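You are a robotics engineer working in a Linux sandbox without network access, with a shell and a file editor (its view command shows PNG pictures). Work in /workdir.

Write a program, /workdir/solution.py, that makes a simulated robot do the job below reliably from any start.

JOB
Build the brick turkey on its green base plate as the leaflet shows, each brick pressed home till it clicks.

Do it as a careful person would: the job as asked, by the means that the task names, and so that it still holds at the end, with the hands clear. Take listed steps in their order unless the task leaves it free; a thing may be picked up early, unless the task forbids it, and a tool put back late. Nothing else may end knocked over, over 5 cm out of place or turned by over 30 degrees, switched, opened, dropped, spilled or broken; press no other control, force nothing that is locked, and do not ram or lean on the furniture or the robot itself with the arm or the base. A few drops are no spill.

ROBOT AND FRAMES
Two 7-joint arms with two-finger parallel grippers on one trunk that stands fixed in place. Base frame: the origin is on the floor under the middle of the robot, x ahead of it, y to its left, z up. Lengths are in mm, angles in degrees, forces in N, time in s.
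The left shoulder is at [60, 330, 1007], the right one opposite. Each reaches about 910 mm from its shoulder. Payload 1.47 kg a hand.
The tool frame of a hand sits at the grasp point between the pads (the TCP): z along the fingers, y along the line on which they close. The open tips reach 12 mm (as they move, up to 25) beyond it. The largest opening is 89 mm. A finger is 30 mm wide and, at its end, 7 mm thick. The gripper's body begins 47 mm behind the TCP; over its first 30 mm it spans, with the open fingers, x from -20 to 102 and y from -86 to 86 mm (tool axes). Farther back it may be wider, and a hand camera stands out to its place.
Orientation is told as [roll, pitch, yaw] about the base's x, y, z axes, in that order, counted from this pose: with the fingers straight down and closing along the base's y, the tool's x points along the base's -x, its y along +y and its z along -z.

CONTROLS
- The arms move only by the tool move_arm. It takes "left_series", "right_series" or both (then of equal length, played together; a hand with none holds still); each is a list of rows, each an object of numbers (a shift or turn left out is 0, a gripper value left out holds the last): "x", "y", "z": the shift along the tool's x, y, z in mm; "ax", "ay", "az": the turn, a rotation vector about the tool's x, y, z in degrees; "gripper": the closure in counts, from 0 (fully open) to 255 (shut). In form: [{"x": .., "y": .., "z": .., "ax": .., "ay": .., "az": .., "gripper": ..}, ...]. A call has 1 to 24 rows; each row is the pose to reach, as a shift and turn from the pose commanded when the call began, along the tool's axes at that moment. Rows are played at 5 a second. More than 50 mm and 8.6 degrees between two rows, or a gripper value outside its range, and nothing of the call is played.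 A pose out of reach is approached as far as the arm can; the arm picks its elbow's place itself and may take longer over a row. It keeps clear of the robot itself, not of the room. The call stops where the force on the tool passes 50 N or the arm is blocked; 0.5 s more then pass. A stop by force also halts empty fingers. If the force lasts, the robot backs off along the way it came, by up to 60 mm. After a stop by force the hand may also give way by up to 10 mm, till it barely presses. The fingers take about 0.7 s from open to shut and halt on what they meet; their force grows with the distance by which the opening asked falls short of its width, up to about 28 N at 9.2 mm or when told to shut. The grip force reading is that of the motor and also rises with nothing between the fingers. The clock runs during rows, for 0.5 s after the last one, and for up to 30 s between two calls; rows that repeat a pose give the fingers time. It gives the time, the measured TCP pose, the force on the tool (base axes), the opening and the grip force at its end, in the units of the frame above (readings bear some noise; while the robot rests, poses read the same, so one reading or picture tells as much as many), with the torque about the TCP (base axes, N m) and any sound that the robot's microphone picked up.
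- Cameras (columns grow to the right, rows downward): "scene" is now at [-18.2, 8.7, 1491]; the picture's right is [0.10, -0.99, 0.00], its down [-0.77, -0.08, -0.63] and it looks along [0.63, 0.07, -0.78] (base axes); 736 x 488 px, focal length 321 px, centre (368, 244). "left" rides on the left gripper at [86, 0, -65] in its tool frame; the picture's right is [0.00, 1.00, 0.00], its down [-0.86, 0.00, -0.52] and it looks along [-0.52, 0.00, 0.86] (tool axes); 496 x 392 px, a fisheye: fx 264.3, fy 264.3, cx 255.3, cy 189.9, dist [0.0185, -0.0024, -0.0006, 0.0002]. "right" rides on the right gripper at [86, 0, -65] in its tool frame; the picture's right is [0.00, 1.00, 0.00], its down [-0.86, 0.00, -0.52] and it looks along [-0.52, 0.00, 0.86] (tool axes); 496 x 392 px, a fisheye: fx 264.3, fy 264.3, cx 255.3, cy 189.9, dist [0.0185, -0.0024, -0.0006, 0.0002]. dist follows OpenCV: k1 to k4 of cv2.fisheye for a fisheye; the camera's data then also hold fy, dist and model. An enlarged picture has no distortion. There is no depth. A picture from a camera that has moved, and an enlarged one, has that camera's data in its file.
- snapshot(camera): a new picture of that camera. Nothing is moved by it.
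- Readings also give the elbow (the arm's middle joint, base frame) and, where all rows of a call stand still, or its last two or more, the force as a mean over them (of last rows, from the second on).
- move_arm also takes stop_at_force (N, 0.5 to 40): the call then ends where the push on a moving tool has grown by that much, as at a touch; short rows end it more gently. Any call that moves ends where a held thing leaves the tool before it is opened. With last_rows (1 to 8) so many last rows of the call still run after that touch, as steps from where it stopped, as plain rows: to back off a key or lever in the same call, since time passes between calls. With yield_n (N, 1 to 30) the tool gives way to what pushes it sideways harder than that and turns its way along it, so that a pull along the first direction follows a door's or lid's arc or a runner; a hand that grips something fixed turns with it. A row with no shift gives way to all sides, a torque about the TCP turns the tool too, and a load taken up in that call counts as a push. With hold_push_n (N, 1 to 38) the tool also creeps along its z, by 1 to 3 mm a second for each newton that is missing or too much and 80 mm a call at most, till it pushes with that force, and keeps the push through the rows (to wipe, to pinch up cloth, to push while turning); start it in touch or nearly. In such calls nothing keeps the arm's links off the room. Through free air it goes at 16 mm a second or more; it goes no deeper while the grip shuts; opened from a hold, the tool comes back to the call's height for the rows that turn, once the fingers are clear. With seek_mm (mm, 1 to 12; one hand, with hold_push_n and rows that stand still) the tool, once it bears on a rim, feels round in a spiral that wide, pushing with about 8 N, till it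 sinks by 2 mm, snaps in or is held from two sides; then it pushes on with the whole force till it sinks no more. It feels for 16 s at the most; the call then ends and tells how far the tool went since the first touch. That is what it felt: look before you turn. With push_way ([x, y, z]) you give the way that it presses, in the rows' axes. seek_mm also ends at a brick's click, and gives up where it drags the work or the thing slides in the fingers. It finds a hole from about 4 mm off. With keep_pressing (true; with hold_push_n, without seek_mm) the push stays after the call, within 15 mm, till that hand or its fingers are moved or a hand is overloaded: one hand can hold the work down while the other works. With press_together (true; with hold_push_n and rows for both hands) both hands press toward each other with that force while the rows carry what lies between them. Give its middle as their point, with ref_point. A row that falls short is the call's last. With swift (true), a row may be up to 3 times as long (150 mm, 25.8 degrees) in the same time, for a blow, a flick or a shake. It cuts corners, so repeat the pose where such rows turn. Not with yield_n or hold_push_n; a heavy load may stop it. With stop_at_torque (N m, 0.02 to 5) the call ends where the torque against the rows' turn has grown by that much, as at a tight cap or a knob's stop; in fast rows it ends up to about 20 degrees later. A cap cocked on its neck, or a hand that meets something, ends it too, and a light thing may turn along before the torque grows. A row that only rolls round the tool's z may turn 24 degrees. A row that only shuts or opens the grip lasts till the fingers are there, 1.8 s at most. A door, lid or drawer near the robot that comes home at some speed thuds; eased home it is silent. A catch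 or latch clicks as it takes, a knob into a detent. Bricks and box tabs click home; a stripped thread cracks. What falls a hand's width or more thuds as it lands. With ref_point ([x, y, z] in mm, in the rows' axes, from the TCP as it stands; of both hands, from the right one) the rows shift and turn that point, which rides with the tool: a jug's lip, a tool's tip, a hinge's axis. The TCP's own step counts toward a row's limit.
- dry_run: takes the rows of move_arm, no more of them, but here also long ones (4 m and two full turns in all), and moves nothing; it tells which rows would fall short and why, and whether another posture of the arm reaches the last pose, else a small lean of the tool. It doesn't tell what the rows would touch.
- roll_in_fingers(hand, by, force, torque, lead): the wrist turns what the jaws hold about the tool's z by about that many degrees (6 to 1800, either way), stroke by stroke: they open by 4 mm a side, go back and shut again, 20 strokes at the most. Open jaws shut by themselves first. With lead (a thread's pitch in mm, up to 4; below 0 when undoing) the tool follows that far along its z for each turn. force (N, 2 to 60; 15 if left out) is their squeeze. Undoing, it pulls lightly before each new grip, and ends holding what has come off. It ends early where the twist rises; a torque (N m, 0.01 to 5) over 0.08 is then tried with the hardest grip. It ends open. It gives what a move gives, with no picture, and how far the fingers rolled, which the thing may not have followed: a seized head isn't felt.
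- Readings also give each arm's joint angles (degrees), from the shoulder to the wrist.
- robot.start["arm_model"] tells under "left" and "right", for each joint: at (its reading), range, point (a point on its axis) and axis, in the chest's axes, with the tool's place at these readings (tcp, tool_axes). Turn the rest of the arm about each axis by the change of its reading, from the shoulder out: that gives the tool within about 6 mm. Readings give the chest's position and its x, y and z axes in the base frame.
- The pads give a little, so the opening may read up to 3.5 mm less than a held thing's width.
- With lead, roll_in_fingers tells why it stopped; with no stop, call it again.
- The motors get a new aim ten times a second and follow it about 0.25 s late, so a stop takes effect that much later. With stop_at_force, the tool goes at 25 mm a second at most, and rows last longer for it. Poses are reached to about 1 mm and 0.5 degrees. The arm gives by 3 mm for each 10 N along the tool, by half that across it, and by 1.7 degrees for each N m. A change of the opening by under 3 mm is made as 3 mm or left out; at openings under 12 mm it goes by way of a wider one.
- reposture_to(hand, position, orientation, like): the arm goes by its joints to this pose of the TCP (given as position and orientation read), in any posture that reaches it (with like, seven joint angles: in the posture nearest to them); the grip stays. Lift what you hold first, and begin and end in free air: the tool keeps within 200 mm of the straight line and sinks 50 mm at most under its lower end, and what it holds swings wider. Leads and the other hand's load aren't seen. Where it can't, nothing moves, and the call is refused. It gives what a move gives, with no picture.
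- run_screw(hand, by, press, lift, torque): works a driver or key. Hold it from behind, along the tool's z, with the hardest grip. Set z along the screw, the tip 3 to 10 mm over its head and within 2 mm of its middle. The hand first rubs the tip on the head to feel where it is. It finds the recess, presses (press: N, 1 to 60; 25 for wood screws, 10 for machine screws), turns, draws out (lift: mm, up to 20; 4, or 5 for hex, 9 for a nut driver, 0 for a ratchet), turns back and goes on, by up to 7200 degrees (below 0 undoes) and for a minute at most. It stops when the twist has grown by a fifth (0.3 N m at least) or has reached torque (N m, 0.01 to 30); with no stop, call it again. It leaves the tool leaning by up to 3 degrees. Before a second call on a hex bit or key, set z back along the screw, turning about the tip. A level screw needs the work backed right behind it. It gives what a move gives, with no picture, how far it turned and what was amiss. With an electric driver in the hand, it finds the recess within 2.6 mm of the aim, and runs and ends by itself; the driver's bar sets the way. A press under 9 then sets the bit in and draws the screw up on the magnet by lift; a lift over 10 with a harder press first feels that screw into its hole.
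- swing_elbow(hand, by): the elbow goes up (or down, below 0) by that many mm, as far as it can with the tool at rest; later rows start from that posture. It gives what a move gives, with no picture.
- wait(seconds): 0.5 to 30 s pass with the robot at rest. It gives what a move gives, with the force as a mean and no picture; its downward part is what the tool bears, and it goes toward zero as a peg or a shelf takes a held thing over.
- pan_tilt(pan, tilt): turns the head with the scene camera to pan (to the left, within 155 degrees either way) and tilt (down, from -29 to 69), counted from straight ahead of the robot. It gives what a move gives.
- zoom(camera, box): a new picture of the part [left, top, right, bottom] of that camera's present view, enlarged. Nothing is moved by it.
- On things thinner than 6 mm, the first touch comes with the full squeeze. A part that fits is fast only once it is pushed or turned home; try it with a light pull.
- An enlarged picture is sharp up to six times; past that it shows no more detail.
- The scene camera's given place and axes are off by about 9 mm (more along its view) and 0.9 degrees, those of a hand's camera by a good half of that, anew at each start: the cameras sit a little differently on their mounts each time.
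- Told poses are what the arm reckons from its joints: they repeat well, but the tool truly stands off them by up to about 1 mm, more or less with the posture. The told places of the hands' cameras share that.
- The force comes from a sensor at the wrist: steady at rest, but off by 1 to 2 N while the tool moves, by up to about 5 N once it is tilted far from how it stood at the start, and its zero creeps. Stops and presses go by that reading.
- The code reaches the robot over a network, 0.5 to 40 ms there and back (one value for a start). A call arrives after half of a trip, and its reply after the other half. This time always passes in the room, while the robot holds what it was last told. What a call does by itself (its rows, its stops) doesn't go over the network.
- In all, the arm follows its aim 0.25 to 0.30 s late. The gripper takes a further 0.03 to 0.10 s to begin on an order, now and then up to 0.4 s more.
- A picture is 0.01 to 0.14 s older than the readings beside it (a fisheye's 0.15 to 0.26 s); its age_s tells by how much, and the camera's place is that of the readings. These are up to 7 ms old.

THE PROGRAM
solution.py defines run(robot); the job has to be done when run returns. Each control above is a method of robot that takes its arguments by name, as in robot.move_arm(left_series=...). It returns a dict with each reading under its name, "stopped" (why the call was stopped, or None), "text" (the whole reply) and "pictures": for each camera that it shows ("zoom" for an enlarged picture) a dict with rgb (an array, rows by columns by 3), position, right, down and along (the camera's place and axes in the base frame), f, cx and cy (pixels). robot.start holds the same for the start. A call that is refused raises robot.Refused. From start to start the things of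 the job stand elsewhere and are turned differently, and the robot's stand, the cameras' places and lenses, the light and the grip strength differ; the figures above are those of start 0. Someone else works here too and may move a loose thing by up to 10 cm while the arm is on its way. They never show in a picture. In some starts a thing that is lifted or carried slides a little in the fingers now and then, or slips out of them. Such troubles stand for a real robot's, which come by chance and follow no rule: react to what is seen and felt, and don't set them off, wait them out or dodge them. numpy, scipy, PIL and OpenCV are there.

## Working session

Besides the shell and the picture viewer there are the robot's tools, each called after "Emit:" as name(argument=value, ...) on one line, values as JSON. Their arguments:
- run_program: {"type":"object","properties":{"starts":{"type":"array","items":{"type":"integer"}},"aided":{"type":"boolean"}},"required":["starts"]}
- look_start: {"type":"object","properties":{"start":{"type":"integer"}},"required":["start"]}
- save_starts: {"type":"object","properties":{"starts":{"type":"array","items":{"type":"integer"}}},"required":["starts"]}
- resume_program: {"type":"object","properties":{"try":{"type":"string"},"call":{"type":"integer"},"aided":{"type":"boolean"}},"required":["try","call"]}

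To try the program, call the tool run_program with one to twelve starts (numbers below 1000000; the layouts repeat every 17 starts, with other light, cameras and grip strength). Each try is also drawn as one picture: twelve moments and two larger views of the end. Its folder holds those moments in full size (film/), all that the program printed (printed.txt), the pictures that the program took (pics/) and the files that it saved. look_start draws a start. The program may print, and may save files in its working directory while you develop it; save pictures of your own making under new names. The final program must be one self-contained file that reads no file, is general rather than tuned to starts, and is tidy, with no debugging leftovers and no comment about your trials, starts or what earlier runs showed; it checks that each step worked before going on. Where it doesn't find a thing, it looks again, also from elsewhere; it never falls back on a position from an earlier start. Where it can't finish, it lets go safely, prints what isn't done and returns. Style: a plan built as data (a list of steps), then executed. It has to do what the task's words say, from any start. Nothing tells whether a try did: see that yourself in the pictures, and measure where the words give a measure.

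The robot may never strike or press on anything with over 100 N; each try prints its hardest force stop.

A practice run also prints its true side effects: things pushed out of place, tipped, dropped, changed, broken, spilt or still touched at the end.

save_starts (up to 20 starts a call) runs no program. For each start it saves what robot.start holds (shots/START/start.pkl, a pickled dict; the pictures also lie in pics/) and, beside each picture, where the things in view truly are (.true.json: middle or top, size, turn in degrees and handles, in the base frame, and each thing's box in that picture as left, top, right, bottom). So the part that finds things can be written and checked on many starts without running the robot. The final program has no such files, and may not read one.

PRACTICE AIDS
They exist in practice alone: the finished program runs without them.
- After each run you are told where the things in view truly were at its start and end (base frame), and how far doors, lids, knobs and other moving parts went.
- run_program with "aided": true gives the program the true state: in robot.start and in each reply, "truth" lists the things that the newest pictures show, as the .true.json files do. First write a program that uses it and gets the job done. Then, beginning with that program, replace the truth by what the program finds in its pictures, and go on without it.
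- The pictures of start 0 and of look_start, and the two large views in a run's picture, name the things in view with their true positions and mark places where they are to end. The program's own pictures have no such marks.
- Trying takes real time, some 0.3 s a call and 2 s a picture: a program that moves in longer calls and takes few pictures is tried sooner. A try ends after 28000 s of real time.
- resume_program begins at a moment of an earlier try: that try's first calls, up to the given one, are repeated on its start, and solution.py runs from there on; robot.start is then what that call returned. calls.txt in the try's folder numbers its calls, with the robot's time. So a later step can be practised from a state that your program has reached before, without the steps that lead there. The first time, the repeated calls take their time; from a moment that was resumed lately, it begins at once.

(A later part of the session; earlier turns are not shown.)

Emit:
run_program(starts=[42,48,49,50,51,52,53,54], aided=true)

```text
start 42: the program ran to its end; ended at 1106 s after 665 calls; force stops 0; side effects: none; picture: runs/027_start42/film.png
truly, at the start (base frame, mm): green base plate middle [667.0, 95.0, 753.0], turned -95.0 degrees; orange two-by-four building plate middle [469.0, 407.0, 753.0], turned 154.0 degrees; brown two-by-four brick middle [496.0, 133.0, 760.0], turned -71.0 degrees; brown two-by-four brick middle [626.0, -251.0, 760.0], turned 85.0 degrees; red two-by-three brick middle [690.0, -178.0, 760.0], turned -50.0 degrees; red two-by-three brick middle [722.0, 285.0, 760.0], turned 62.0 degrees; brown two-by-four brick middle [611.0, -69.0, 760.0], turned -97.0 degrees; orange two-by-four brick middle [539.0, -139.0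, 760.0], turned -64.0 degrees; orange two-by-four brick middle [561.0, 363.0, 760.0], turned 56.0 degrees; yellow two-by-four brick middle [705.0, 421.0, 760.0], turned 172.0 degrees; yellow two-by-two sloped brick middle [441.0, 218.0, 757.0], turned 144.0 degrees; yellow two-by-two sloped brick middle [659.0, 316.0, 760.0], turned -75.0 degrees; red two-by-two brick middle [700.0, 473.0, 760.0], turned -11.0 degrees; yellow two-by-three building plate middle [570.0, 490.0, 750.0], turned 93.0 degrees; brown two-by-two brick middle [641.0, 206.0, 760.0], turned 90.0 degrees; black round brick middle [540.0, -59.0, 760.0], turned -123.0 degrees
truly, at the end (base frame, mm): green base plate middle [572.0, 59.0, 753.0], turned -92.0 degrees; orange two-by-four building plate middle [604.0, 58.0, 760.0], turned 88.0 degrees; brown two-by-four brick middle [540.0, 60.0, 766.0], turned -92.0 degrees; brown two-by-four brick middle [572.0, 59.0, 785.0], turned 88.0 degrees; red two-by-three brick middle [540.0, 84.0, 785.0], turned 88.0 degrees; red two-by-three brick middle [539.0, 36.0, 785.0], turned 88.0 degrees; brown two-by-four brick middle [572.0, 59.0, 766.0], turned -92.0 degrees; orange two-by-four brick middle [538.0, 28.0, 805.0], turned -92.0 degrees; orange two-by-four brick middle [541.0, 92.0, 804.0], turned -92.0 degrees; yellow two-by-four brick middle [540.0, 60.0, 824.0], turned 88.0 degrees; yellow two-by-two sloped brick middle [541.0, 108.0, 824.0], turned 88.0 degrees; yellow two-by-two sloped brick middle [538.0, 12.0, 824.0], turned -92.0 degrees; red two-by-two brick middle [572.0, 59.0, 804.0], turned -2.0 degrees; yellow two-by-three building plate middle [580.0, 59.0, 817.0], turned -2.0 degrees; brown two-by-two brick middle [572.0, 59.0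, 830.0], turned 88.0 degrees; black round brick middle [572.0, 59.0, 849.0], turned -2.0 degrees
[145 #91] step 3 (brown 2x4 brick): dropped
[282 #177] step 4 (red 2x3 brick): dropped
[505 #307] step 6 (orange 2x4 brick): dropped
[623 #385] step 7 (yellow sloped brick): dropped
[774 #469] step 7 (yellow sloped brick): stopped in row 6 (left hand): the held thing left the tool; the commanded pose is now the measured one
[944 #575] step 10 (brown 2x2 brick): dropped
The turkey is built.

start 48: the program ran to its end; ended at 751 s after 467 calls; force stops 0; side effects: none; picture: runs/027_start48/film.png
truly, at the start (base frame, mm): green base plate middle [585.0, 81.0, 753.0], turned -98.0 degrees; orange two-by-four building plate middle [560.0, 339.0, 753.0], turned 77.0 degrees; brown two-by-four brick middle [432.0, 18.0, 760.0], turned -57.0 degrees; brown two-by-four brick middle [464.0, -337.0, 757.0], turned 175.0 degrees; red two-by-three brick middle [592.0, -131.0, 760.0], turned 54.0 degrees; red two-by-three brick middle [661.0, 371.0, 760.0], turned -170.0 degrees; brown two-by-four brick middle [545.0, -46.0, 760.0], turned -81.0 degrees; orange two-by-four brick middle [459.0, -196.0, 760.0], turned 99.0 degrees; orange two-by-four brick middle [507.0, 311.0, 760.0], turned 88.0 degrees; yellow two-by-four brick middle [568.0, 544.0, 752.0], turned -50.0 degrees; yellow two-by-two sloped brick middle [480.0, 242.0, 760.0], turned -174.0 degrees; yellow two-by-two sloped brick middle [582.0, 263.0, 760.0], turned 86.0 degrees; red two-by-two brick middle [425.0, 537.0, 752.0], turned 170.0 degrees; yellow two-by-three building plate middle [492.0, 442.0, 753.0], turned 27.0 degrees; brown two-by-two brick middle [574.0, 204.0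, 760.0], turned 90.0 degrees; black round brick middle [506.0, 193.0, 760.0], turned 179.0 degrees
truly, at the end (base frame, mm): green base plate middle [552.0, 78.0, 753.0], turned -99.0 degrees; orange two-by-four building plate middle [584.0, 73.0, 760.0], turned 81.0 degrees; brown two-by-four brick middle [521.0, 83.0, 766.0], turned -99.0 degrees; brown two-by-four brick middle [552.0, 78.0, 785.0], turned 81.0 degrees; red two-by-three brick middle [517.0, 59.0, 785.0], turned 81.0 degrees; red two-by-three brick middle [525.0, 107.0, 785.0], turned -99.0 degrees; brown two-by-four brick middle [552.0, 78.0, 766.0], turned -99.0 degrees; orange two-by-four brick middle [515.0, 51.0, 804.0], turned 81.0 degrees; orange two-by-four brick middle [526.0, 115.0, 805.0], turned -99.0 degrees; yellow two-by-four brick middle [521.0, 83.0, 824.0], turned -99.0 degrees; yellow two-by-two sloped brick middle [528.0, 130.0, 824.0], turned 81.0 degrees; yellow two-by-two sloped brick middle [513.0, 36.0, 824.0], turned -99.0 degrees; red two-by-two brick middle [552.0, 78.0, 805.0], turned 171.0 degrees; yellow two-by-three building plate middle [560.0, 76.0, 817.0], turned -9.0 degrees; brown two-by-two brick middle [553.0, 78.0, 830.0], turned -99.0 degrees; black round brick middle [553.0, 78.0, 849.0], turned 81.0 degrees
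[132 #82] step 3 (brown 2x4 brick): dropped
[258 #169] step 4 (red 2x3 brick): dropped
[398 #252] step 6 (orange 2x4 brick): dropped
[508 #322] step 7 (yellow sloped brick): dropped
[646 #407] step 10 (brown 2x2 brick): dropped
The turkey is built.

start 49: the program ran to its end; ended at 2155 s after 950 calls; force stops 0; side effects: turkey on the floor; picture: runs/027_start49/film.png
truly, at the start (base frame, mm): green base plate middle [729.0, 89.0, 753.0], turned -20.0 degrees; orange two-by-four building plate middle [607.0, 299.0, 753.0], turned -15.0 degrees; brown two-by-four brick middle [589.0, 8.0, 760.0], turned 151.0 degrees; brown two-by-four brick middle [660.0, -266.0, 760.0], turned -175.0 degrees; red two-by-three brick middle [665.0, -198.0, 760.0], turned 89.0 degrees; red two-by-three brick middle [688.0, 298.0, 760.0], turned 77.0 degrees; brown two-by-four brick middle [701.0, -45.0, 760.0], turned -106.0 degrees; orange two-by-four brick middle [579.0, -180.0, 760.0], turned -84.0 degrees; orange two-by-four brick middle [809.0, 336.0, 760.0], turned 41.0 degrees; yellow two-by-four brick middle [644.0, 411.0, 760.0], turned 159.0 degrees; yellow two-by-two sloped brick middle [562.0, 73.0, 760.0], turned -158.0 degrees; yellow two-by-two sloped brick middle [568.0, 468.0, 760.0], turned -109.0 degrees; red two-by-two brick middle [765.0, 490.0, 756.0], turned -174.0 degrees; yellow two-by-three building plate middle [795.0, 430.0, 753.0], turned 146.0 degrees; brown two-by-two brick middle [741.0, 206.0, 760.0], turned 90.0 degrees; black round brick middle [673.0, 226.0, 760.0], turned -92.0 degrees
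truly, at the end (base frame, mm): green base plate middle [615.0, 8.0, 753.0], turned 9.0 degrees; orange two-by-four building plate middle [620.0, -24.0, 760.0], turned 9.0 degrees; brown two-by-four brick middle [615.0, 8.0, 785.0], turned 9.0 degrees; brown two-by-four brick middle [610.0, 40.0, 766.0], turned -171.0 degrees; red two-by-three brick middle [586.0, 36.0, 785.0], turned 9.0 degrees; red two-by-three brick middle [633.0, 43.0, 785.0], turned -171.0 degrees; brown two-by-four brick middle [615.0, 8.0, 766.0], turned -171.0 degrees; orange two-by-four brick middle [578.0, 34.0, 804.0], turned -171.0 degrees; orange two-by-four brick middle [641.0, 45.0, 805.0], turned 9.0 degrees; yellow two-by-four brick middle [610.0, 40.0, 824.0], turned -171.0 degrees; yellow two-by-two sloped brick middle [657.0, 47.0, 824.0], turned 9.0 degrees; yellow two-by-two sloped brick middle [562.0, 32.0, 824.0], turned -171.0 degrees; red two-by-two brick middle [615.0, 8.0, 805.0], turned 99.0 degrees; yellow two-by-three building plate middle [616.0, 0.0, 817.0], turned 99.0 degrees; brown two-by-two brick middle [615.0, 8.0, 830.0], turned 99.0 degrees; black round brick middle [-559.0, 830.0, 12.0], turned -24.0 degrees
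[126 #73] step 2 (orange 2x4 plate): the model isn't where it was
[227 #140] step 3 (brown 2x4 brick): dropped
[365 #225] step 5 (brown 2x4 brick): dropped
[469 #280] step 6 (orange 2x4 brick): stopped in row 7 (right hand): the held thing left the tool; the commanded pose is now the measured one
[574 #343] step 7 (yellow 2x4 brick): dropped
[724 #439] step 8 (red 2x2 brick): dropped
[887 #541] step 11 (black round brick): dropped
[1085 #607] step 11 (black round brick): no black round brick is in view
[1233 #652] step 11 (black round brick): the black round brick isn't where it was
[1434 #717] step 11 (black round brick): no black round brick is in view
[1542 #751] step 11 (black round brick): no black round brick can be taken
[1747 #817] step 11 (black round brick): no black round brick is in view
[1954 #883] step 11 (black round brick): no black round brick is in view
[2149 #948] step 11 (black round brick): no black round brick is in view
Not done: step 11 (black round brick)

start 50: the program ran to its end; ended at 994 s after 563 calls; force stops 0; side effects: none; picture: runs/027_start50/film.png
truly, at the start (base frame, mm): green base plate middle [636.0, 110.0, 753.0], turned -24.0 degrees; orange two-by-four building plate middle [502.0, 387.0, 753.0], turned 156.0 degrees; brown two-by-four brick middle [509.0, -42.0, 760.0], turned -93.0 degrees; brown two-by-four brick middle [665.0, -196.0, 760.0], turned -110.0 degrees; red two-by-three brick middle [648.0, -90.0, 760.0], turned 135.0 degrees; red two-by-three brick middle [666.0, 385.0, 760.0], turned 9.0 degrees; brown two-by-four brick middle [576.0, -11.0, 760.0], turned 32.0 degrees; orange two-by-four brick middle [498.0, -282.0, 760.0], turned 42.0 degrees; orange two-by-four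 brick middle [743.0, 313.0, 760.0], turned -32.0 degrees; yellow two-by-four brick middle [519.0, 586.0, 752.0], turned 159.0 degrees; yellow two-by-two sloped brick middle [490.0, 65.0, 760.0], turned -145.0 degrees; yellow two-by-two sloped brick middle [648.0, 308.0, 760.0], turned 91.0 degrees; red two-by-two brick middle [643.0, 588.0, 752.0], turned -106.0 degrees; yellow two-by-three building plate middle [489.0, 481.0, 753.0], turned 103.0 degrees; brown two-by-two brick middle [647.0, 239.0, 760.0], turned 89.0 degrees; black round brick middle [579.0, 261.0, 760.0], turned -93.0 degrees
truly, at the end (base frame, mm): green base plate middle [563.0, 69.0, 753.0], turned -23.0 degrees; orange two-by-four building plate middle [575.0, 99.0, 760.0], turned 157.0 degrees; brown two-by-four brick middle [563.0, 69.0, 766.0], turned -23.0 degrees; brown two-by-four brick middle [563.0, 69.0, 785.0], turned -23.0 degrees; red two-by-three brick middle [528.0, 49.0, 785.0], turned 157.0 degrees; red two-by-three brick middle [573.0, 30.0, 785.0], turned -23.0 degrees; brown two-by-four brick middle [550.0, 40.0, 766.0], turned -23.0 degrees; orange two-by-four brick middle [580.0, 27.0, 805.0], turned 157.0 degrees; orange two-by-four brick middle [521.0, 52.0, 804.0], turned -23.0 degrees; yellow two-by-four brick middle [550.0, 40.0, 824.0], turned 157.0 degrees; yellow two-by-two sloped brick middle [506.0, 58.0, 824.0], turned 157.0 degrees; yellow two-by-two sloped brick middle [595.0, 21.0, 824.0], turned -23.0 degrees; red two-by-two brick middle [563.0, 69.0, 804.0], turned -23.0 degrees; yellow two-by-three building plate middle [566.0, 76.0, 817.0], turned 67.0 degrees; brown two-by-two brick middle [563.0, 69.0, 830.0], turned 67.0 degrees; black round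 brick middle [563.0, 69.0, 849.0], turned 67.0 degrees
[185 #112] step 3 (brown 2x4 brick): dropped
[322 #197] step 5 (brown 2x4 brick): dropped
[594 #321] step 7 (yellow 2x4 brick): dropped
[721 #403] step 8 (red 2x2 brick): dropped
[871 #494] step 11 (black round brick): dropped
The turkey is built.

start 51: the program ran to its end; ended at 848 s after 514 calls; force stops 0; side effects: none; picture: runs/027_start51/film.png
truly, at the start (base frame, mm): green base plate middle [669.0, 33.0, 753.0], turned -61.0 degrees; orange two-by-four building plate middle [463.0, 248.0, 753.0], turned 171.0 degrees; brown two-by-four brick middle [479.0, 48.0, 760.0], turned -170.0 degrees; brown two-by-four brick middle [654.0, -365.0, 760.0], turned 112.0 degrees; red two-by-three brick middle [670.0, -214.0, 760.0], turned 42.0 degrees; red two-by-three brick middle [702.0, 209.0, 760.0], turned -106.0 degrees; brown two-by-four brick middle [547.0, -69.0, 760.0], turned -49.0 degrees; orange two-by-four brick middle [495.0, -211.0, 760.0], turned -11.0 degrees; orange two-by-four brick middle [583.0, 275.0, 760.0], turned 108.0 degrees; yellow two-by-four brick middle [480.0, 435.0, 758.0], turned -30.0 degrees; yellow two-by-two sloped brick middle [458.0, -26.0, 760.0], turned 26.0 degrees; yellow two-by-two sloped brick middle [743.0, 275.0, 760.0], turned -7.0 degrees; red two-by-two brick middle [589.0, 468.0, 752.0], turned -26.0 degrees; yellow two-by-three building plate middle [720.0, 438.0, 751.0], turned -59.0 degrees; brown two-by-two brick middle [623.0, 172.0, 760.0], turned -18.0 degrees; black round brick middle [573.0, 176.0, 760.0], turned -92.0 degrees
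truly, at the end (base frame, mm): green base plate middle [588.0, 20.0, 753.0], turned -56.0 degrees; orange two-by-four building plate middle [615.0, 37.0, 760.0], turned 124.0 degrees; brown two-by-four brick middle [588.0, 20.0, 785.0], turned 124.0 degrees; brown two-by-four brick middle [561.0, 2.0, 766.0], turned 124.0 degrees; red two-by-three brick middle [575.0, -18.0, 785.0], turned 124.0 degrees; red two-by-three brick middle [548.0, 22.0, 785.0], turned -56.0 degrees; brown two-by-four brick middle [588.0, 20.0, 766.0], turned 124.0 degrees; orange two-by-four brick middle [579.0, -25.0, 805.0], turned -56.0 degrees; orange two-by-four brick middle [544.0, 29.0, 804.0], turned -56.0 degrees; yellow two-by-four brick middle [562.0, 2.0, 824.0], turned -56.0 degrees; yellow two-by-two sloped brick middle [535.0, 42.0, 824.0], turned 124.0 degrees; yellow two-by-two sloped brick middle [588.0, -38.0, 824.0], turned -56.0 degrees; red two-by-two brick middle [588.0, 20.0, 805.0], turned -56.0 degrees; yellow two-by-three building plate middle [595.0, 24.0, 817.0], turned 34.0 degrees; brown two-by-two brick middle [588.0, 19.0, 830.0], turned 34.0 degrees; black round brick middle [589.0, 19.0, 849.0], turned -146.0 degrees
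[148 #89] step 3 (brown 2x4 brick): dropped
[314 #190] step 4 (red 2x3 brick): dropped
[441 #270] step 6 (orange 2x4 brick): dropped
[606 #367] step 7 (yellow sloped brick): dropped
[766 #463] step 10 (brown 2x2 brick): dropped
The turkey is built.

start 52: the program ran to its end; ended at 881 s after 498 calls; force stops 0; side effects: none; picture: runs/027_start52/film.png
truly, at the start (base frame, mm): green base plate middle [721.0, 75.0, 753.0], turned 104.0 degrees; orange two-by-four building plate middle [559.0, 377.0, 753.0], turned 89.0 degrees; brown two-by-four brick middle [498.0, 129.0, 759.0], turned 137.0 degrees; brown two-by-four brick middle [615.0, -291.0, 757.0], turned 117.0 degrees; red two-by-three brick middle [577.0, -131.0, 760.0], turned 106.0 degrees; red two-by-three brick middle [710.0, 404.0, 760.0], turned -168.0 degrees; brown two-by-four brick middle [625.0, -25.0, 760.0], turned 93.0 degrees; orange two-by-four brick middle [707.0, -108.0, 760.0], turned 145.0 degrees; orange two-by-four brick middle [624.0, 362.0, 760.0], turned 88.0 degrees; yellow two-by-four brick middle [748.0, 488.0, 760.0], turned -3.0 degrees; yellow two-by-two sloped brick middle [494.0, 245.0, 756.0], turned -1.0 degrees; yellow two-by-two sloped brick middle [783.0, 308.0, 760.0], turned -118.0 degrees; red two-by-two brick middle [692.0, 575.0, 752.0], turned -82.0 degrees; yellow two-by-three building plate middle [539.0, 513.0, 753.0], turned -136.0 degrees; brown two-by-two brick middle [691.0, 256.0, 760.0], turned 90.0 degrees; black round brick middle [641.0, 264.0, 760.0], turned 42.0 degrees
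truly, at the end (base frame, mm): green base plate middle [604.0, 5.0, 753.0], turned 91.0 degrees; orange two-by-four building plate middle [576.0, 37.0, 764.0], turned 93.0 degrees; brown two-by-four brick middle [498.0, 129.0, 759.0], turned 137.0 degrees; brown two-by-four brick middle [615.0, -291.0, 757.0], turned 117.0 degrees; red two-by-three brick middle [577.0, -131.0, 760.0], turned 106.0 degrees; red two-by-three brick middle [710.0, 404.0, 760.0], turned -168.0 degrees; brown two-by-four brick middle [592.0, 197.0, 760.0], turned 91.0 degrees; orange two-by-four brick middle [707.0, -108.0, 760.0], turned 145.0 degrees; orange two-by-four brick middle [624.0, 362.0, 760.0], turned 88.0 degrees; yellow two-by-four brick middle [748.0, 488.0, 760.0], turned -3.0 degrees; yellow two-by-two sloped brick middle [494.0, 245.0, 756.0], turned 0.0 degrees; yellow two-by-two sloped brick middle [783.0, 308.0, 760.0], turned -118.0 degrees; red two-by-two brick middle [692.0, 575.0, 752.0], turned -82.0 degrees; yellow two-by-three building plate middle [539.0, 513.0, 753.0], turned -136.0 degrees; brown two-by-two brick middle [691.0, 256.0, 760.0], turned 90.0 degrees; black round brick middle [641.0, 264.0, 760.0], turned 42.0 degrees
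[124 #66] step 2 (orange 2x4 plate): dropped
[149 #76] step 2 (orange 2x4 plate): no orange 2x4 plate can be taken
[287 #154] step 2 (orange 2x4 plate): no orange 2x4 plate is in view
[402 #222] step 2 (orange 2x4 plate): no orange 2x4 plate is in view
[530 #291] step 2 (orange 2x4 plate): no orange 2x4 plate is in view
[642 #359] step 2 (orange 2x4 plate): no orange 2x4 plate is in view
[761 #428] step 2 (orange 2x4 plate): no orange 2x4 plate is in view
[876 #496] step 2 (orange 2x4 plate): no orange 2x4 plate is in view
Not done: step 2 (orange 2x4 plate), step 3 (brown 2x4 brick), step 3 (brown 2x4 brick), step 4 (red 2x3 brick), step 4 (red 2x3 brick), step 5 (brown 2x4 brick), step 6 (orange 2x4 brick), step 6 (orange 2x4 brick), step 7 (yellow 2x4 brick), step 7 (yellow sloped brick), step 7 (yellow sloped brick), step 8 (red 2x2 brick), step 9 (yellow 2x3 plate), step 10 (brown 2x2 brick), step 11 (black round brick)

start 53: the program ran to its end; ended at 1195 s after 734 calls; force stops 0; side effects: none; picture: runs/027_start53/film.png
truly, at the start (base frame, mm): green base plate middle [634.0, -4.0, 753.0], turned 148.0 degrees; orange two-by-four building plate middle [459.0, 227.0, 753.0], turned 89.0 degrees; brown two-by-four brick middle [413.0, -189.0, 760.0], turned 99.0 degrees; brown two-by-four brick middle [608.0, -395.0, 760.0], turned 94.0 degrees; red two-by-three brick middle [550.0, -253.0, 760.0], turned 80.0 degrees; red two-by-three brick middle [609.0, 263.0, 760.0], turned 94.0 degrees; brown two-by-four brick middle [584.0, -145.0, 760.0], turned 65.0 degrees; orange two-by-four brick middle [623.0, -299.0, 760.0], turned -159.0 degrees; orange two-by-four brick middle [540.0, 199.0, 760.0], turned -81.0 degrees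; yellow two-by-four brick middle [444.0, 451.0, 752.0], turned 32.0 degrees; yellow two-by-two sloped brick middle [410.0, 80.0, 760.0], turned 32.0 degrees; yellow two-by-two sloped brick middle [649.0, 195.0, 760.0], turned -134.0 degrees; red two-by-two brick middle [520.0, 312.0, 760.0], turned -158.0 degrees; yellow two-by-three building plate middle [664.0, 338.0, 753.0], turned -30.0 degrees; brown two-by-two brick middle [591.0, 106.0, 760.0], turned 90.0 degrees; black round brick middle [515.0, 95.0, 760.0], turned 148.0 degrees
truly, at the end (base frame, mm): green base plate middle [584.0, -1.0, 753.0], turned 147.0 degrees; orange two-by-four building plate middle [601.0, 26.0, 760.0], turned 147.0 degrees; brown two-by-four brick middle [584.0, -1.0, 766.0], turned 147.0 degrees; brown two-by-four brick middle [567.0, -28.0, 766.0], turned 147.0 degrees; red two-by-three brick middle [587.0, -41.0, 785.0], turned 147.0 degrees; red two-by-three brick middle [547.0, -15.0, 785.0], turned -33.0 degrees; brown two-by-four brick middle [584.0, -1.0, 785.0], turned 147.0 degrees; orange two-by-four brick middle [540.0, -11.0, 805.0], turned 147.0 degrees; orange two-by-four brick middle [594.0, -45.0, 804.0], turned -33.0 degrees; yellow two-by-four brick middle [567.0, -28.0, 824.0], turned -33.0 degrees; yellow two-by-two sloped brick middle [527.0, -2.0, 824.0], turned 148.0 degrees; yellow two-by-two sloped brick middle [608.0, -54.0, 824.0], turned -33.0 degrees; red two-by-two brick middle [584.0, -1.0, 805.0], turned -123.0 degrees; yellow two-by-three building plate middle [589.0, 6.0, 817.0], turned 57.0 degrees; brown two-by-two brick middle [585.0, -1.0, 830.0], turned 57.0 degrees; black round brick middle [585.0, -1.0, 849.0], turned 147.0 degrees
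[91 #54] step 2 (orange 2x4 plate): dropped
[234 #139] step 2 (orange 2x4 plate): stopped in row 4 (left hand): the held thing left the tool; the commanded pose is now the measured one
[411 #246] step 2 (orange 2x4 plate): the orange 2x4 plate doesn't go on
[445 #267] step 2 (orange 2x4 plate): the fingers didn't close on the orange 2x4 plate
[614 #380] step 4 (red 2x3 brick): dropped
[677 #418] step 4 (red 2x3 brick): stopped in row 10 (left hand): the held thing left the tool; the commanded pose is now the measured one
[764 #471] step 6 (orange 2x4 brick): dropped
[790 #488] step 6 (orange 2x4 brick): stopped in row 5 (left hand): the held thing left the tool; the commanded pose is now the measured one
[981 #600] step 7 (yellow sloped brick): dropped
The turkey is built.

start 54: the program ran to its end; ended at 962 s after 559 calls; force stops 0; side effects: none; picture: runs/027_start54/film.png
truly, at the start (base frame, mm): green base plate middle [599.0, -30.0, 753.0], turned -133.0 degrees; orange two-by-four building plate middle [439.0, 244.0, 753.0], turned -105.0 degrees; brown two-by-four brick middle [415.0, -65.0, 760.0], turned 108.0 degrees; brown two-by-four brick middle [564.0, -363.0, 760.0], turned 23.0 degrees; red two-by-three brick middle [599.0, -207.0, 760.0], turned 165.0 degrees; red two-by-three brick middle [610.0, 178.0, 760.0], turned -58.0 degrees; brown two-by-four brick middle [560.0, -145.0, 760.0], turned -172.0 degrees; orange two-by-four brick middle [632.0, -287.0, 760.0], turned -166.0 degrees; orange two-by-four brick middle [410.0, 330.0, 760.0], turned -164.0 degrees; yellow two-by-four brick middle [542.0, 329.0, 760.0], turned -58.0 degrees; yellow two-by-two sloped brick middle [414.0, 38.0, 760.0], turned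 -5.0 degrees; yellow two-by-two sloped brick middle [655.0, 252.0, 760.0], turned 40.0 degrees; red two-by-two brick middle [616.0, 357.0, 760.0], turned -103.0 degrees; yellow two-by-three building plate middle [465.0, 420.0, 745.0], turned 84.0 degrees; brown two-by-two brick middle [614.0, 114.0, 760.0], turned 119.0 degrees; black round brick middle [523.0, 99.0, 760.0], turned 143.0 degrees
truly, at the end (base frame, mm): green base plate middle [591.0, -30.0, 753.0], turned -133.0 degrees; orange two-by-four building plate middle [615.0, -52.0, 760.0], turned -133.0 degrees; brown two-by-four brick middle [591.0, -30.0, 766.0], turned 47.0 degrees; brown two-by-four brick middle [568.0, -8.0, 766.0], turned 47.0 degrees; red two-by-three brick middle [551.0, -26.0, 785.0], turned -133.0 degrees; red two-by-three brick middle [584.0, 9.0, 785.0], turned -133.0 degrees; brown two-by-four brick middle [591.0, -30.0, 785.0], turned -133.0 degrees; orange two-by-four brick middle [546.0, -32.0, 804.0], turned -133.0 degrees; orange two-by-four brick middle [590.0, 15.0, 805.0], turned -133.0 degrees; yellow two-by-four brick middle [568.0, -8.0, 824.0], turned -133.0 degrees; yellow two-by-two sloped brick middle [601.0, 26.0, 824.0], turned 47.0 degrees; yellow two-by-two sloped brick middle [535.0, -43.0, 824.0], turned -133.0 degrees; red two-by-two brick middle [591.0, -30.0, 804.0], turned -133.0 degrees; yellow two-by-three building plate middle [597.0, -36.0, 817.0], turned -43.0 degrees; brown two-by-two brick middle [591.0, -30.0, 830.0], turned -133.0 degrees; black round brick middle [591.0, -30.0, 849.0], turned 47.0 degrees
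[151 #91] step 3 (brown 2x4 brick): dropped
[297 #181] step 4 (red 2x3 brick): dropped
[415 #256] step 6 (orange 2x4 brick): dropped
[480 #288] step 6 (orange 2x4 brick): the orange 2x4 brick isn't where it was
[637 #380] step 7 (yellow sloped brick): dropped
[797 #471] step 10 (brown 2x2 brick): dropped
The turkey is built.
```

```bash
cd /workdir && ls && wc -l src/*.py
```

```text
__pycache__
dev
layouts.txt
pics
runs
shots
solution.py
src
start0
   27 src/00_head.py
  158 src/10_geometry.py
   13 src/20_kinds.py
   44 src/25_plan.py
  128 src/30_view.py
  215 src/40_find.py
  240 src/45_bench.py
  219 src/50_arm.py
   80 src/55_grips.py
  529 src/60_build.py
 1653 total
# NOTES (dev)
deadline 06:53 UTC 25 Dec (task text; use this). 
```

```bash
cd /workdir && cat src/00_head.py src/10_geometry.py src/20_kinds.py src/25_plan.py
```

```text
"""Builds the brick turkey of the leaflet on its green base plate.

Lengths are in mm, angles in degrees, forces in N, and poses are 4 x 4 matrices in the base frame.
"""
from collections import Counter
from contextlib import suppress
from dataclasses import dataclass
from functools import cache, cached_property
from itertools import product

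import cv2
import numpy as np
from numpy.linalg import inv, norm
from scipy.linalg import eigvalsh
from scipy.optimize import least_squares
from scipy.spatial import ConvexHull
from scipy.spatial.distance import cdist
from scipy.spatial.transform import Rotation

PITCH, PLAY = 16.0, 0.3
BRICK_H, PLATE_H, SLOPE_LIP = 19.2, 6.4, 6.8
STUD_H, STUD_R, HOLE_R = 4.15, 4.6, 2.9
WALL, TUBE_R = 3.0, 6.55
TABLE_GUESS, MAT_THICKNESS = 750.0, 8.0
UP = np.array([0.0, 0.0, 1.0])


# ---------------------------------------------------------------- poses

def pose(position=(0, 0, 0), yaw=0.0, tilt=(0, 0, 0)):
    """A 4 x 4 pose: turned by yaw about z, then by the rotation vector tilt (degrees)."""
    matrix = np.eye(4)
    turn = Rotation.from_rotvec(tilt, degrees=True) * Rotation.from_euler("z", yaw, degrees=True)
    matrix[:3, :3] = turn.as_matrix()
    matrix[:3, 3] = position
    return matrix


def apply(frame, points):
    return np.asarray(points) @ frame[:3, :3].T + frame[:3, 3]


def nudged(frame, change):
    """The frame shifted by change[:3] and turned about its origin by change[3:], in outer axes."""
    result = pose(tilt=change[3:]) @ frame
    result[:3, 3] = frame[:3, 3] + change[:3]
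    return result


def raised(frame, height):
    return pose((0, 0, height)) @ frame


def difference(frame, reference):
    """The change that nudges reference into frame."""
    turn = Rotation.from_matrix(frame[:3, :3] @ reference[:3, :3].T).as_rotvec(degrees=True)
    return np.r_[frame[:3, 3] - reference[:3, 3], turn]


def yaw_of(frame):
    return np.degrees(np.arctan2(frame[1, 0] - frame[0, 1], frame[0, 0] + frame[1, 1]))


def tilt_of(frame):
    return np.degrees(np.arccos(np.clip(frame[2, 2], -1, 1)))


def levelled(frame, height):
    return pose((*frame[:2, 3], height), yaw_of(frame))


def wrapped(angle):
    return (angle + 180) % 360 - 180


def heading(angle):
    return np.array([np.cos(np.radians(angle)), np.sin(np.radians(angle))])


# ---------------------------------------------------------------- shapes

class Solid:
    """A convex body."""

    def __init__(self, corners):
        self.corners = np.array(corners, float)
        self.planes = np.unique(ConvexHull(self.corners).equations.round(6), axis=0)

    @classmethod
    def box(cls, xs, ys, zs):
        return cls(list(product(xs, ys, zs)))

    def distance(self, points):
        """About how far the points lie outside; negative inside."""
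        return (points @ self.planes[:, :3].T + self.planes[:, 3]).max(axis=1)

    def hides(self, points, eye):
        """Whether the sight lines from the points to the eye pass through the body."""
        start = points @ self.planes[:, :3].T + self.planes[:, 3] + 0.15
        rate = (eye - points) @ self.planes[:, :3].T
        crossing = -start / np.where(abs(rate) < 1e-9, 1e-9, rate)
        enter = np.where(rate < 0, crossing, 0).max(axis=1).clip(0)
        leave = np.where(rate >= 0, crossing, 1).min(axis=1)
        return enter < leave


class Kind:
    """A kind of brick. Its origin is the middle of its underside, x runs along its length,
    and a slope falls toward +x."""

    def __init__(self, name, colour, length, width, height, form="box"):
        self.name, self.colour, self.height, self.form = name, colour, height, form
        self.half = np.array([length, width]) * PITCH / 2 - PLAY
        self.radius = self.half[0] if form == "round" else float(np.hypot(*self.half))
        self.period = 360 if form == "slope" else 90 if length == width else 180
        cells = [(np.arange(n) - (n - 1) / 2) * PITCH for n in (length, width)]
        self.studs = np.array([c for c in product(*cells) if form != "slope" or c[0] < 0])
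        x, y = self.half
        if form == "round":
            outline = [(*(x * heading(a)), 0) for a in range(0, 360, 10)]
            depth = (0, 0, height)
        else:
            roof = [(x, SLOPE_LIP), (0, height)] if form == "slope" else [(x, height)]
            outline = [(a, -y, b) for a, b in [(-x, height), (-x, 0), (x, 0)] + roof]
            depth = (0, 2 * y, 0)
        outline, depth = np.array(outline, float), np.array(depth, float)
        self.body = Solid(np.r_[outline, outline + depth])
        tops = [(*(stud + STUD_R * heading(a)), height + STUD_H) for stud in self.studs for a in range(0, 360, 90)]
        points = np.r_[self.body.corners, tops]
        self.hull = points[ConvexHull(points).vertices]
        edges = self._body_edges(outline, depth)
        rims = self._rims(self.studs, height + STUD_H, UP, STUD_R, HOLE_R)
        tubes = product(*[(row[1:] + row[:-1]) / 2 for row in cells])
        underside = self._rims(tubes, 0, -UP, TUBE_R, STUD_R)
        underside += [(point * np.r_[1 - WALL / self.half, 0], *rest) for point, *rest in edges if point[2] == 0]
        self.points, self.tangents, *self.faces = np.array(edges + rims + underside).transpose(1, 0, 2)
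        self.detail = np.arange(len(self.points)) >= len(edges)
        self.surface = self.points[:len(edges + rims)]

    @staticmethod
    def _body_edges(outline, depth):
        """Points along the edges of a prism, each with its direction and its two faces' normals."""
        axis = depth / norm(depth)
        sides = np.roll(outline, -1, axis=0) - outline
        normals = np.cross(sides, axis) / norm(sides, axis=1)[:, None]
        normals *= np.sign(normals[0] @ (outline[0] - outline.mean(axis=0)))
        edges = []
        for i, (corner, side, normal) in enumerate(zip(outline, sides, normals)):
            for start, line, other in ((corner, side, -axis), (corner + depth, side, axis),
                                       (corner, depth, normals[i - 1])):
                count = max(1, round(norm(line) / 2))
                edges += [(start + line * (k + 0.5) / count, line / norm(line), normal, other)
                          for k in range(count)]
        return edges

    @staticmethod
    def _rims(centres, level, normal, outer, inner):
        """The same for the ends of hollow studs or tubes."""
        rims = []
        for centre, (radius, facing, count) in product(centres, ((outer, 1, 12), (inner, -1, 8))):
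            for angle in np.arange(count) * 360 / count:
                out = np.r_[heading(angle), 0]
                rims.append((np.r_[centre, level] + radius * out, np.cross(UP, out), normal, facing * out))
        return rims

    def distinct(self, tilts):
        """Those of the tilts that no symmetry of the brick turns into one another."""
        return [t for t in tilts if np.degrees(np.arctan2(t[1], t[0])).round() % 360 < self.period]

    def facing(self, eye):
        """Which edge points show as an edge from this eye: creases that face it, and outlines.
        Studs and tubes don't, at a grazing angle."""
        sight = eye - self.points
        a, b = ((sight * normal).sum(axis=1) > 0 for normal in self.faces)
        crease = (self.faces[0] * self.faces[1]).sum(axis=1) < 0.9
        return np.where(crease, a | b, a ^ b) & ~(self.detail & (abs(sight[:, 2]) < 0.3 * norm(sight, axis=1)))

    def hides(self, points, eye):
        hidden = self.body.hides(points, eye)
        for level in (self.height + STUD_H, self.height + STUD_H / 2):
            share = (level - points[:, 2]) / (eye[2] - points[:, 2])
            through = points[:, :2] + share[:, None] * (eye[:2] - points[:, :2])
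            near = cdist(through, self.studs).min(axis=1) < STUD_R + 0.3
            hidden |= near & (share > 1e-3) & (share < 1)
        return hidden


BASE = Kind("green base plate", "green", 8, 6, PLATE_H)
ORANGE_PLATE = Kind("orange 2x4 plate", "orange", 4, 2, PLATE_H)
ORANGE_4 = Kind("orange 2x4 brick", "orange", 4, 2, BRICK_H)
BROWN_4 = Kind("brown 2x4 brick", "brown", 4, 2, BRICK_H)
BROWN_2 = Kind("brown 2x2 brick", "brown", 2, 2, BRICK_H)
RED_3 = Kind("red 2x3 brick", "red", 3, 2, BRICK_H)
RED_2 = Kind("red 2x2 brick", "red", 2, 2, BRICK_H)
YELLOW_4 = Kind("yellow 2x4 brick", "yellow", 4, 2, BRICK_H)
YELLOW_SLOPE = Kind("yellow sloped brick", "yellow", 2, 2, BRICK_H, "slope")
YELLOW_PLATE = Kind("yellow 2x3 plate", "yellow", 3, 2, PLATE_H)
BLACK_ROUND = Kind("black round brick", "black", 2, 2, BRICK_H, "round")


# ---------------------------------------------------------------- the plan

@dataclass(frozen=True)
class Step:
    """One brick of the leaflet. The base plate's x runs along its length and its y toward the tail."""
    number: int                     # the leaflet's step
    kind: Kind
    centre: tuple                   # in studs from the middle of the plate
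    level: float                    # of its underside, above the plate
    turn: float = 0
    hand_turns: tuple = (0, 180)    # the ways that the hand may stand over the plate
    hand_shift: tuple = (0, 0)      # off the brick's middle: over its support, and clear of its neighbours
    away: tuple = (0, 0)            # the side on which it comes down clear of its neighbours
    force: float = 28.0             # less where it would lever the tail off, or a thin plate would slide

    @property
    def place(self):
        return pose((*(PITCH * np.array(self.centre)), BASE.height + self.level), self.turn)

    def __str__(self):
        return f"step {self.number} ({self.kind.name})"


FRONT = (90,)
PLAN = [
    Step(2, ORANGE_PLATE, (0, -2), 0),
    Step(3, BROWN_4, (0, 0), 0, hand_turns=FRONT, away=(0, 1)),
    Step(3, BROWN_4, (0, 2), 0, hand_turns=(90, 270), away=(0, 1)),
    Step(4, RED_3, (-1.5, 2), BRICK_H, hand_shift=(5, 0)),
    Step(4, RED_3, (1.5, 2), BRICK_H, hand_shift=(-5, 0), away=(1, 0)),
    Step(5, BROWN_4, (0, 0), BRICK_H, hand_turns=FRONT, hand_shift=(0, -3), away=(0, -1)),
    Step(6, ORANGE_4, (-2, 2), 2 * BRICK_H, hand_shift=(6, 0)),
    Step(6, ORANGE_4, (2, 2), 2 * BRICK_H, hand_shift=(-6, 0), away=(1, 0)),
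    Step(7, YELLOW_4, (0, 2), 3 * BRICK_H),
    Step(7, YELLOW_SLOPE, (-3, 2), 3 * BRICK_H, turn=180, hand_shift=(-2, 0), away=(-1, 0), force=19),
    Step(7, YELLOW_SLOPE, (3, 2), 3 * BRICK_H, hand_shift=(2, 0), away=(1, 0), force=19),
    Step(8, RED_2, (0, 0), 2 * BRICK_H, hand_turns=FRONT, hand_shift=(0, -5), away=(0, -1)),
    Step(9, YELLOW_PLATE, (0, -0.5), 3 * BRICK_H, turn=90, hand_turns=FRONT, hand_shift=(0, 6), away=(0, -1),
         force=17),
    Step(10, BROWN_2, (0, 0), 3 * BRICK_H + PLATE_H, hand_turns=FRONT, hand_shift=(0, -3), away=(0, -1)),
    Step(11, BLACK_ROUND, (0, 0), 4 * BRICK_H + PLATE_H, hand_turns=FRONT),
]
```

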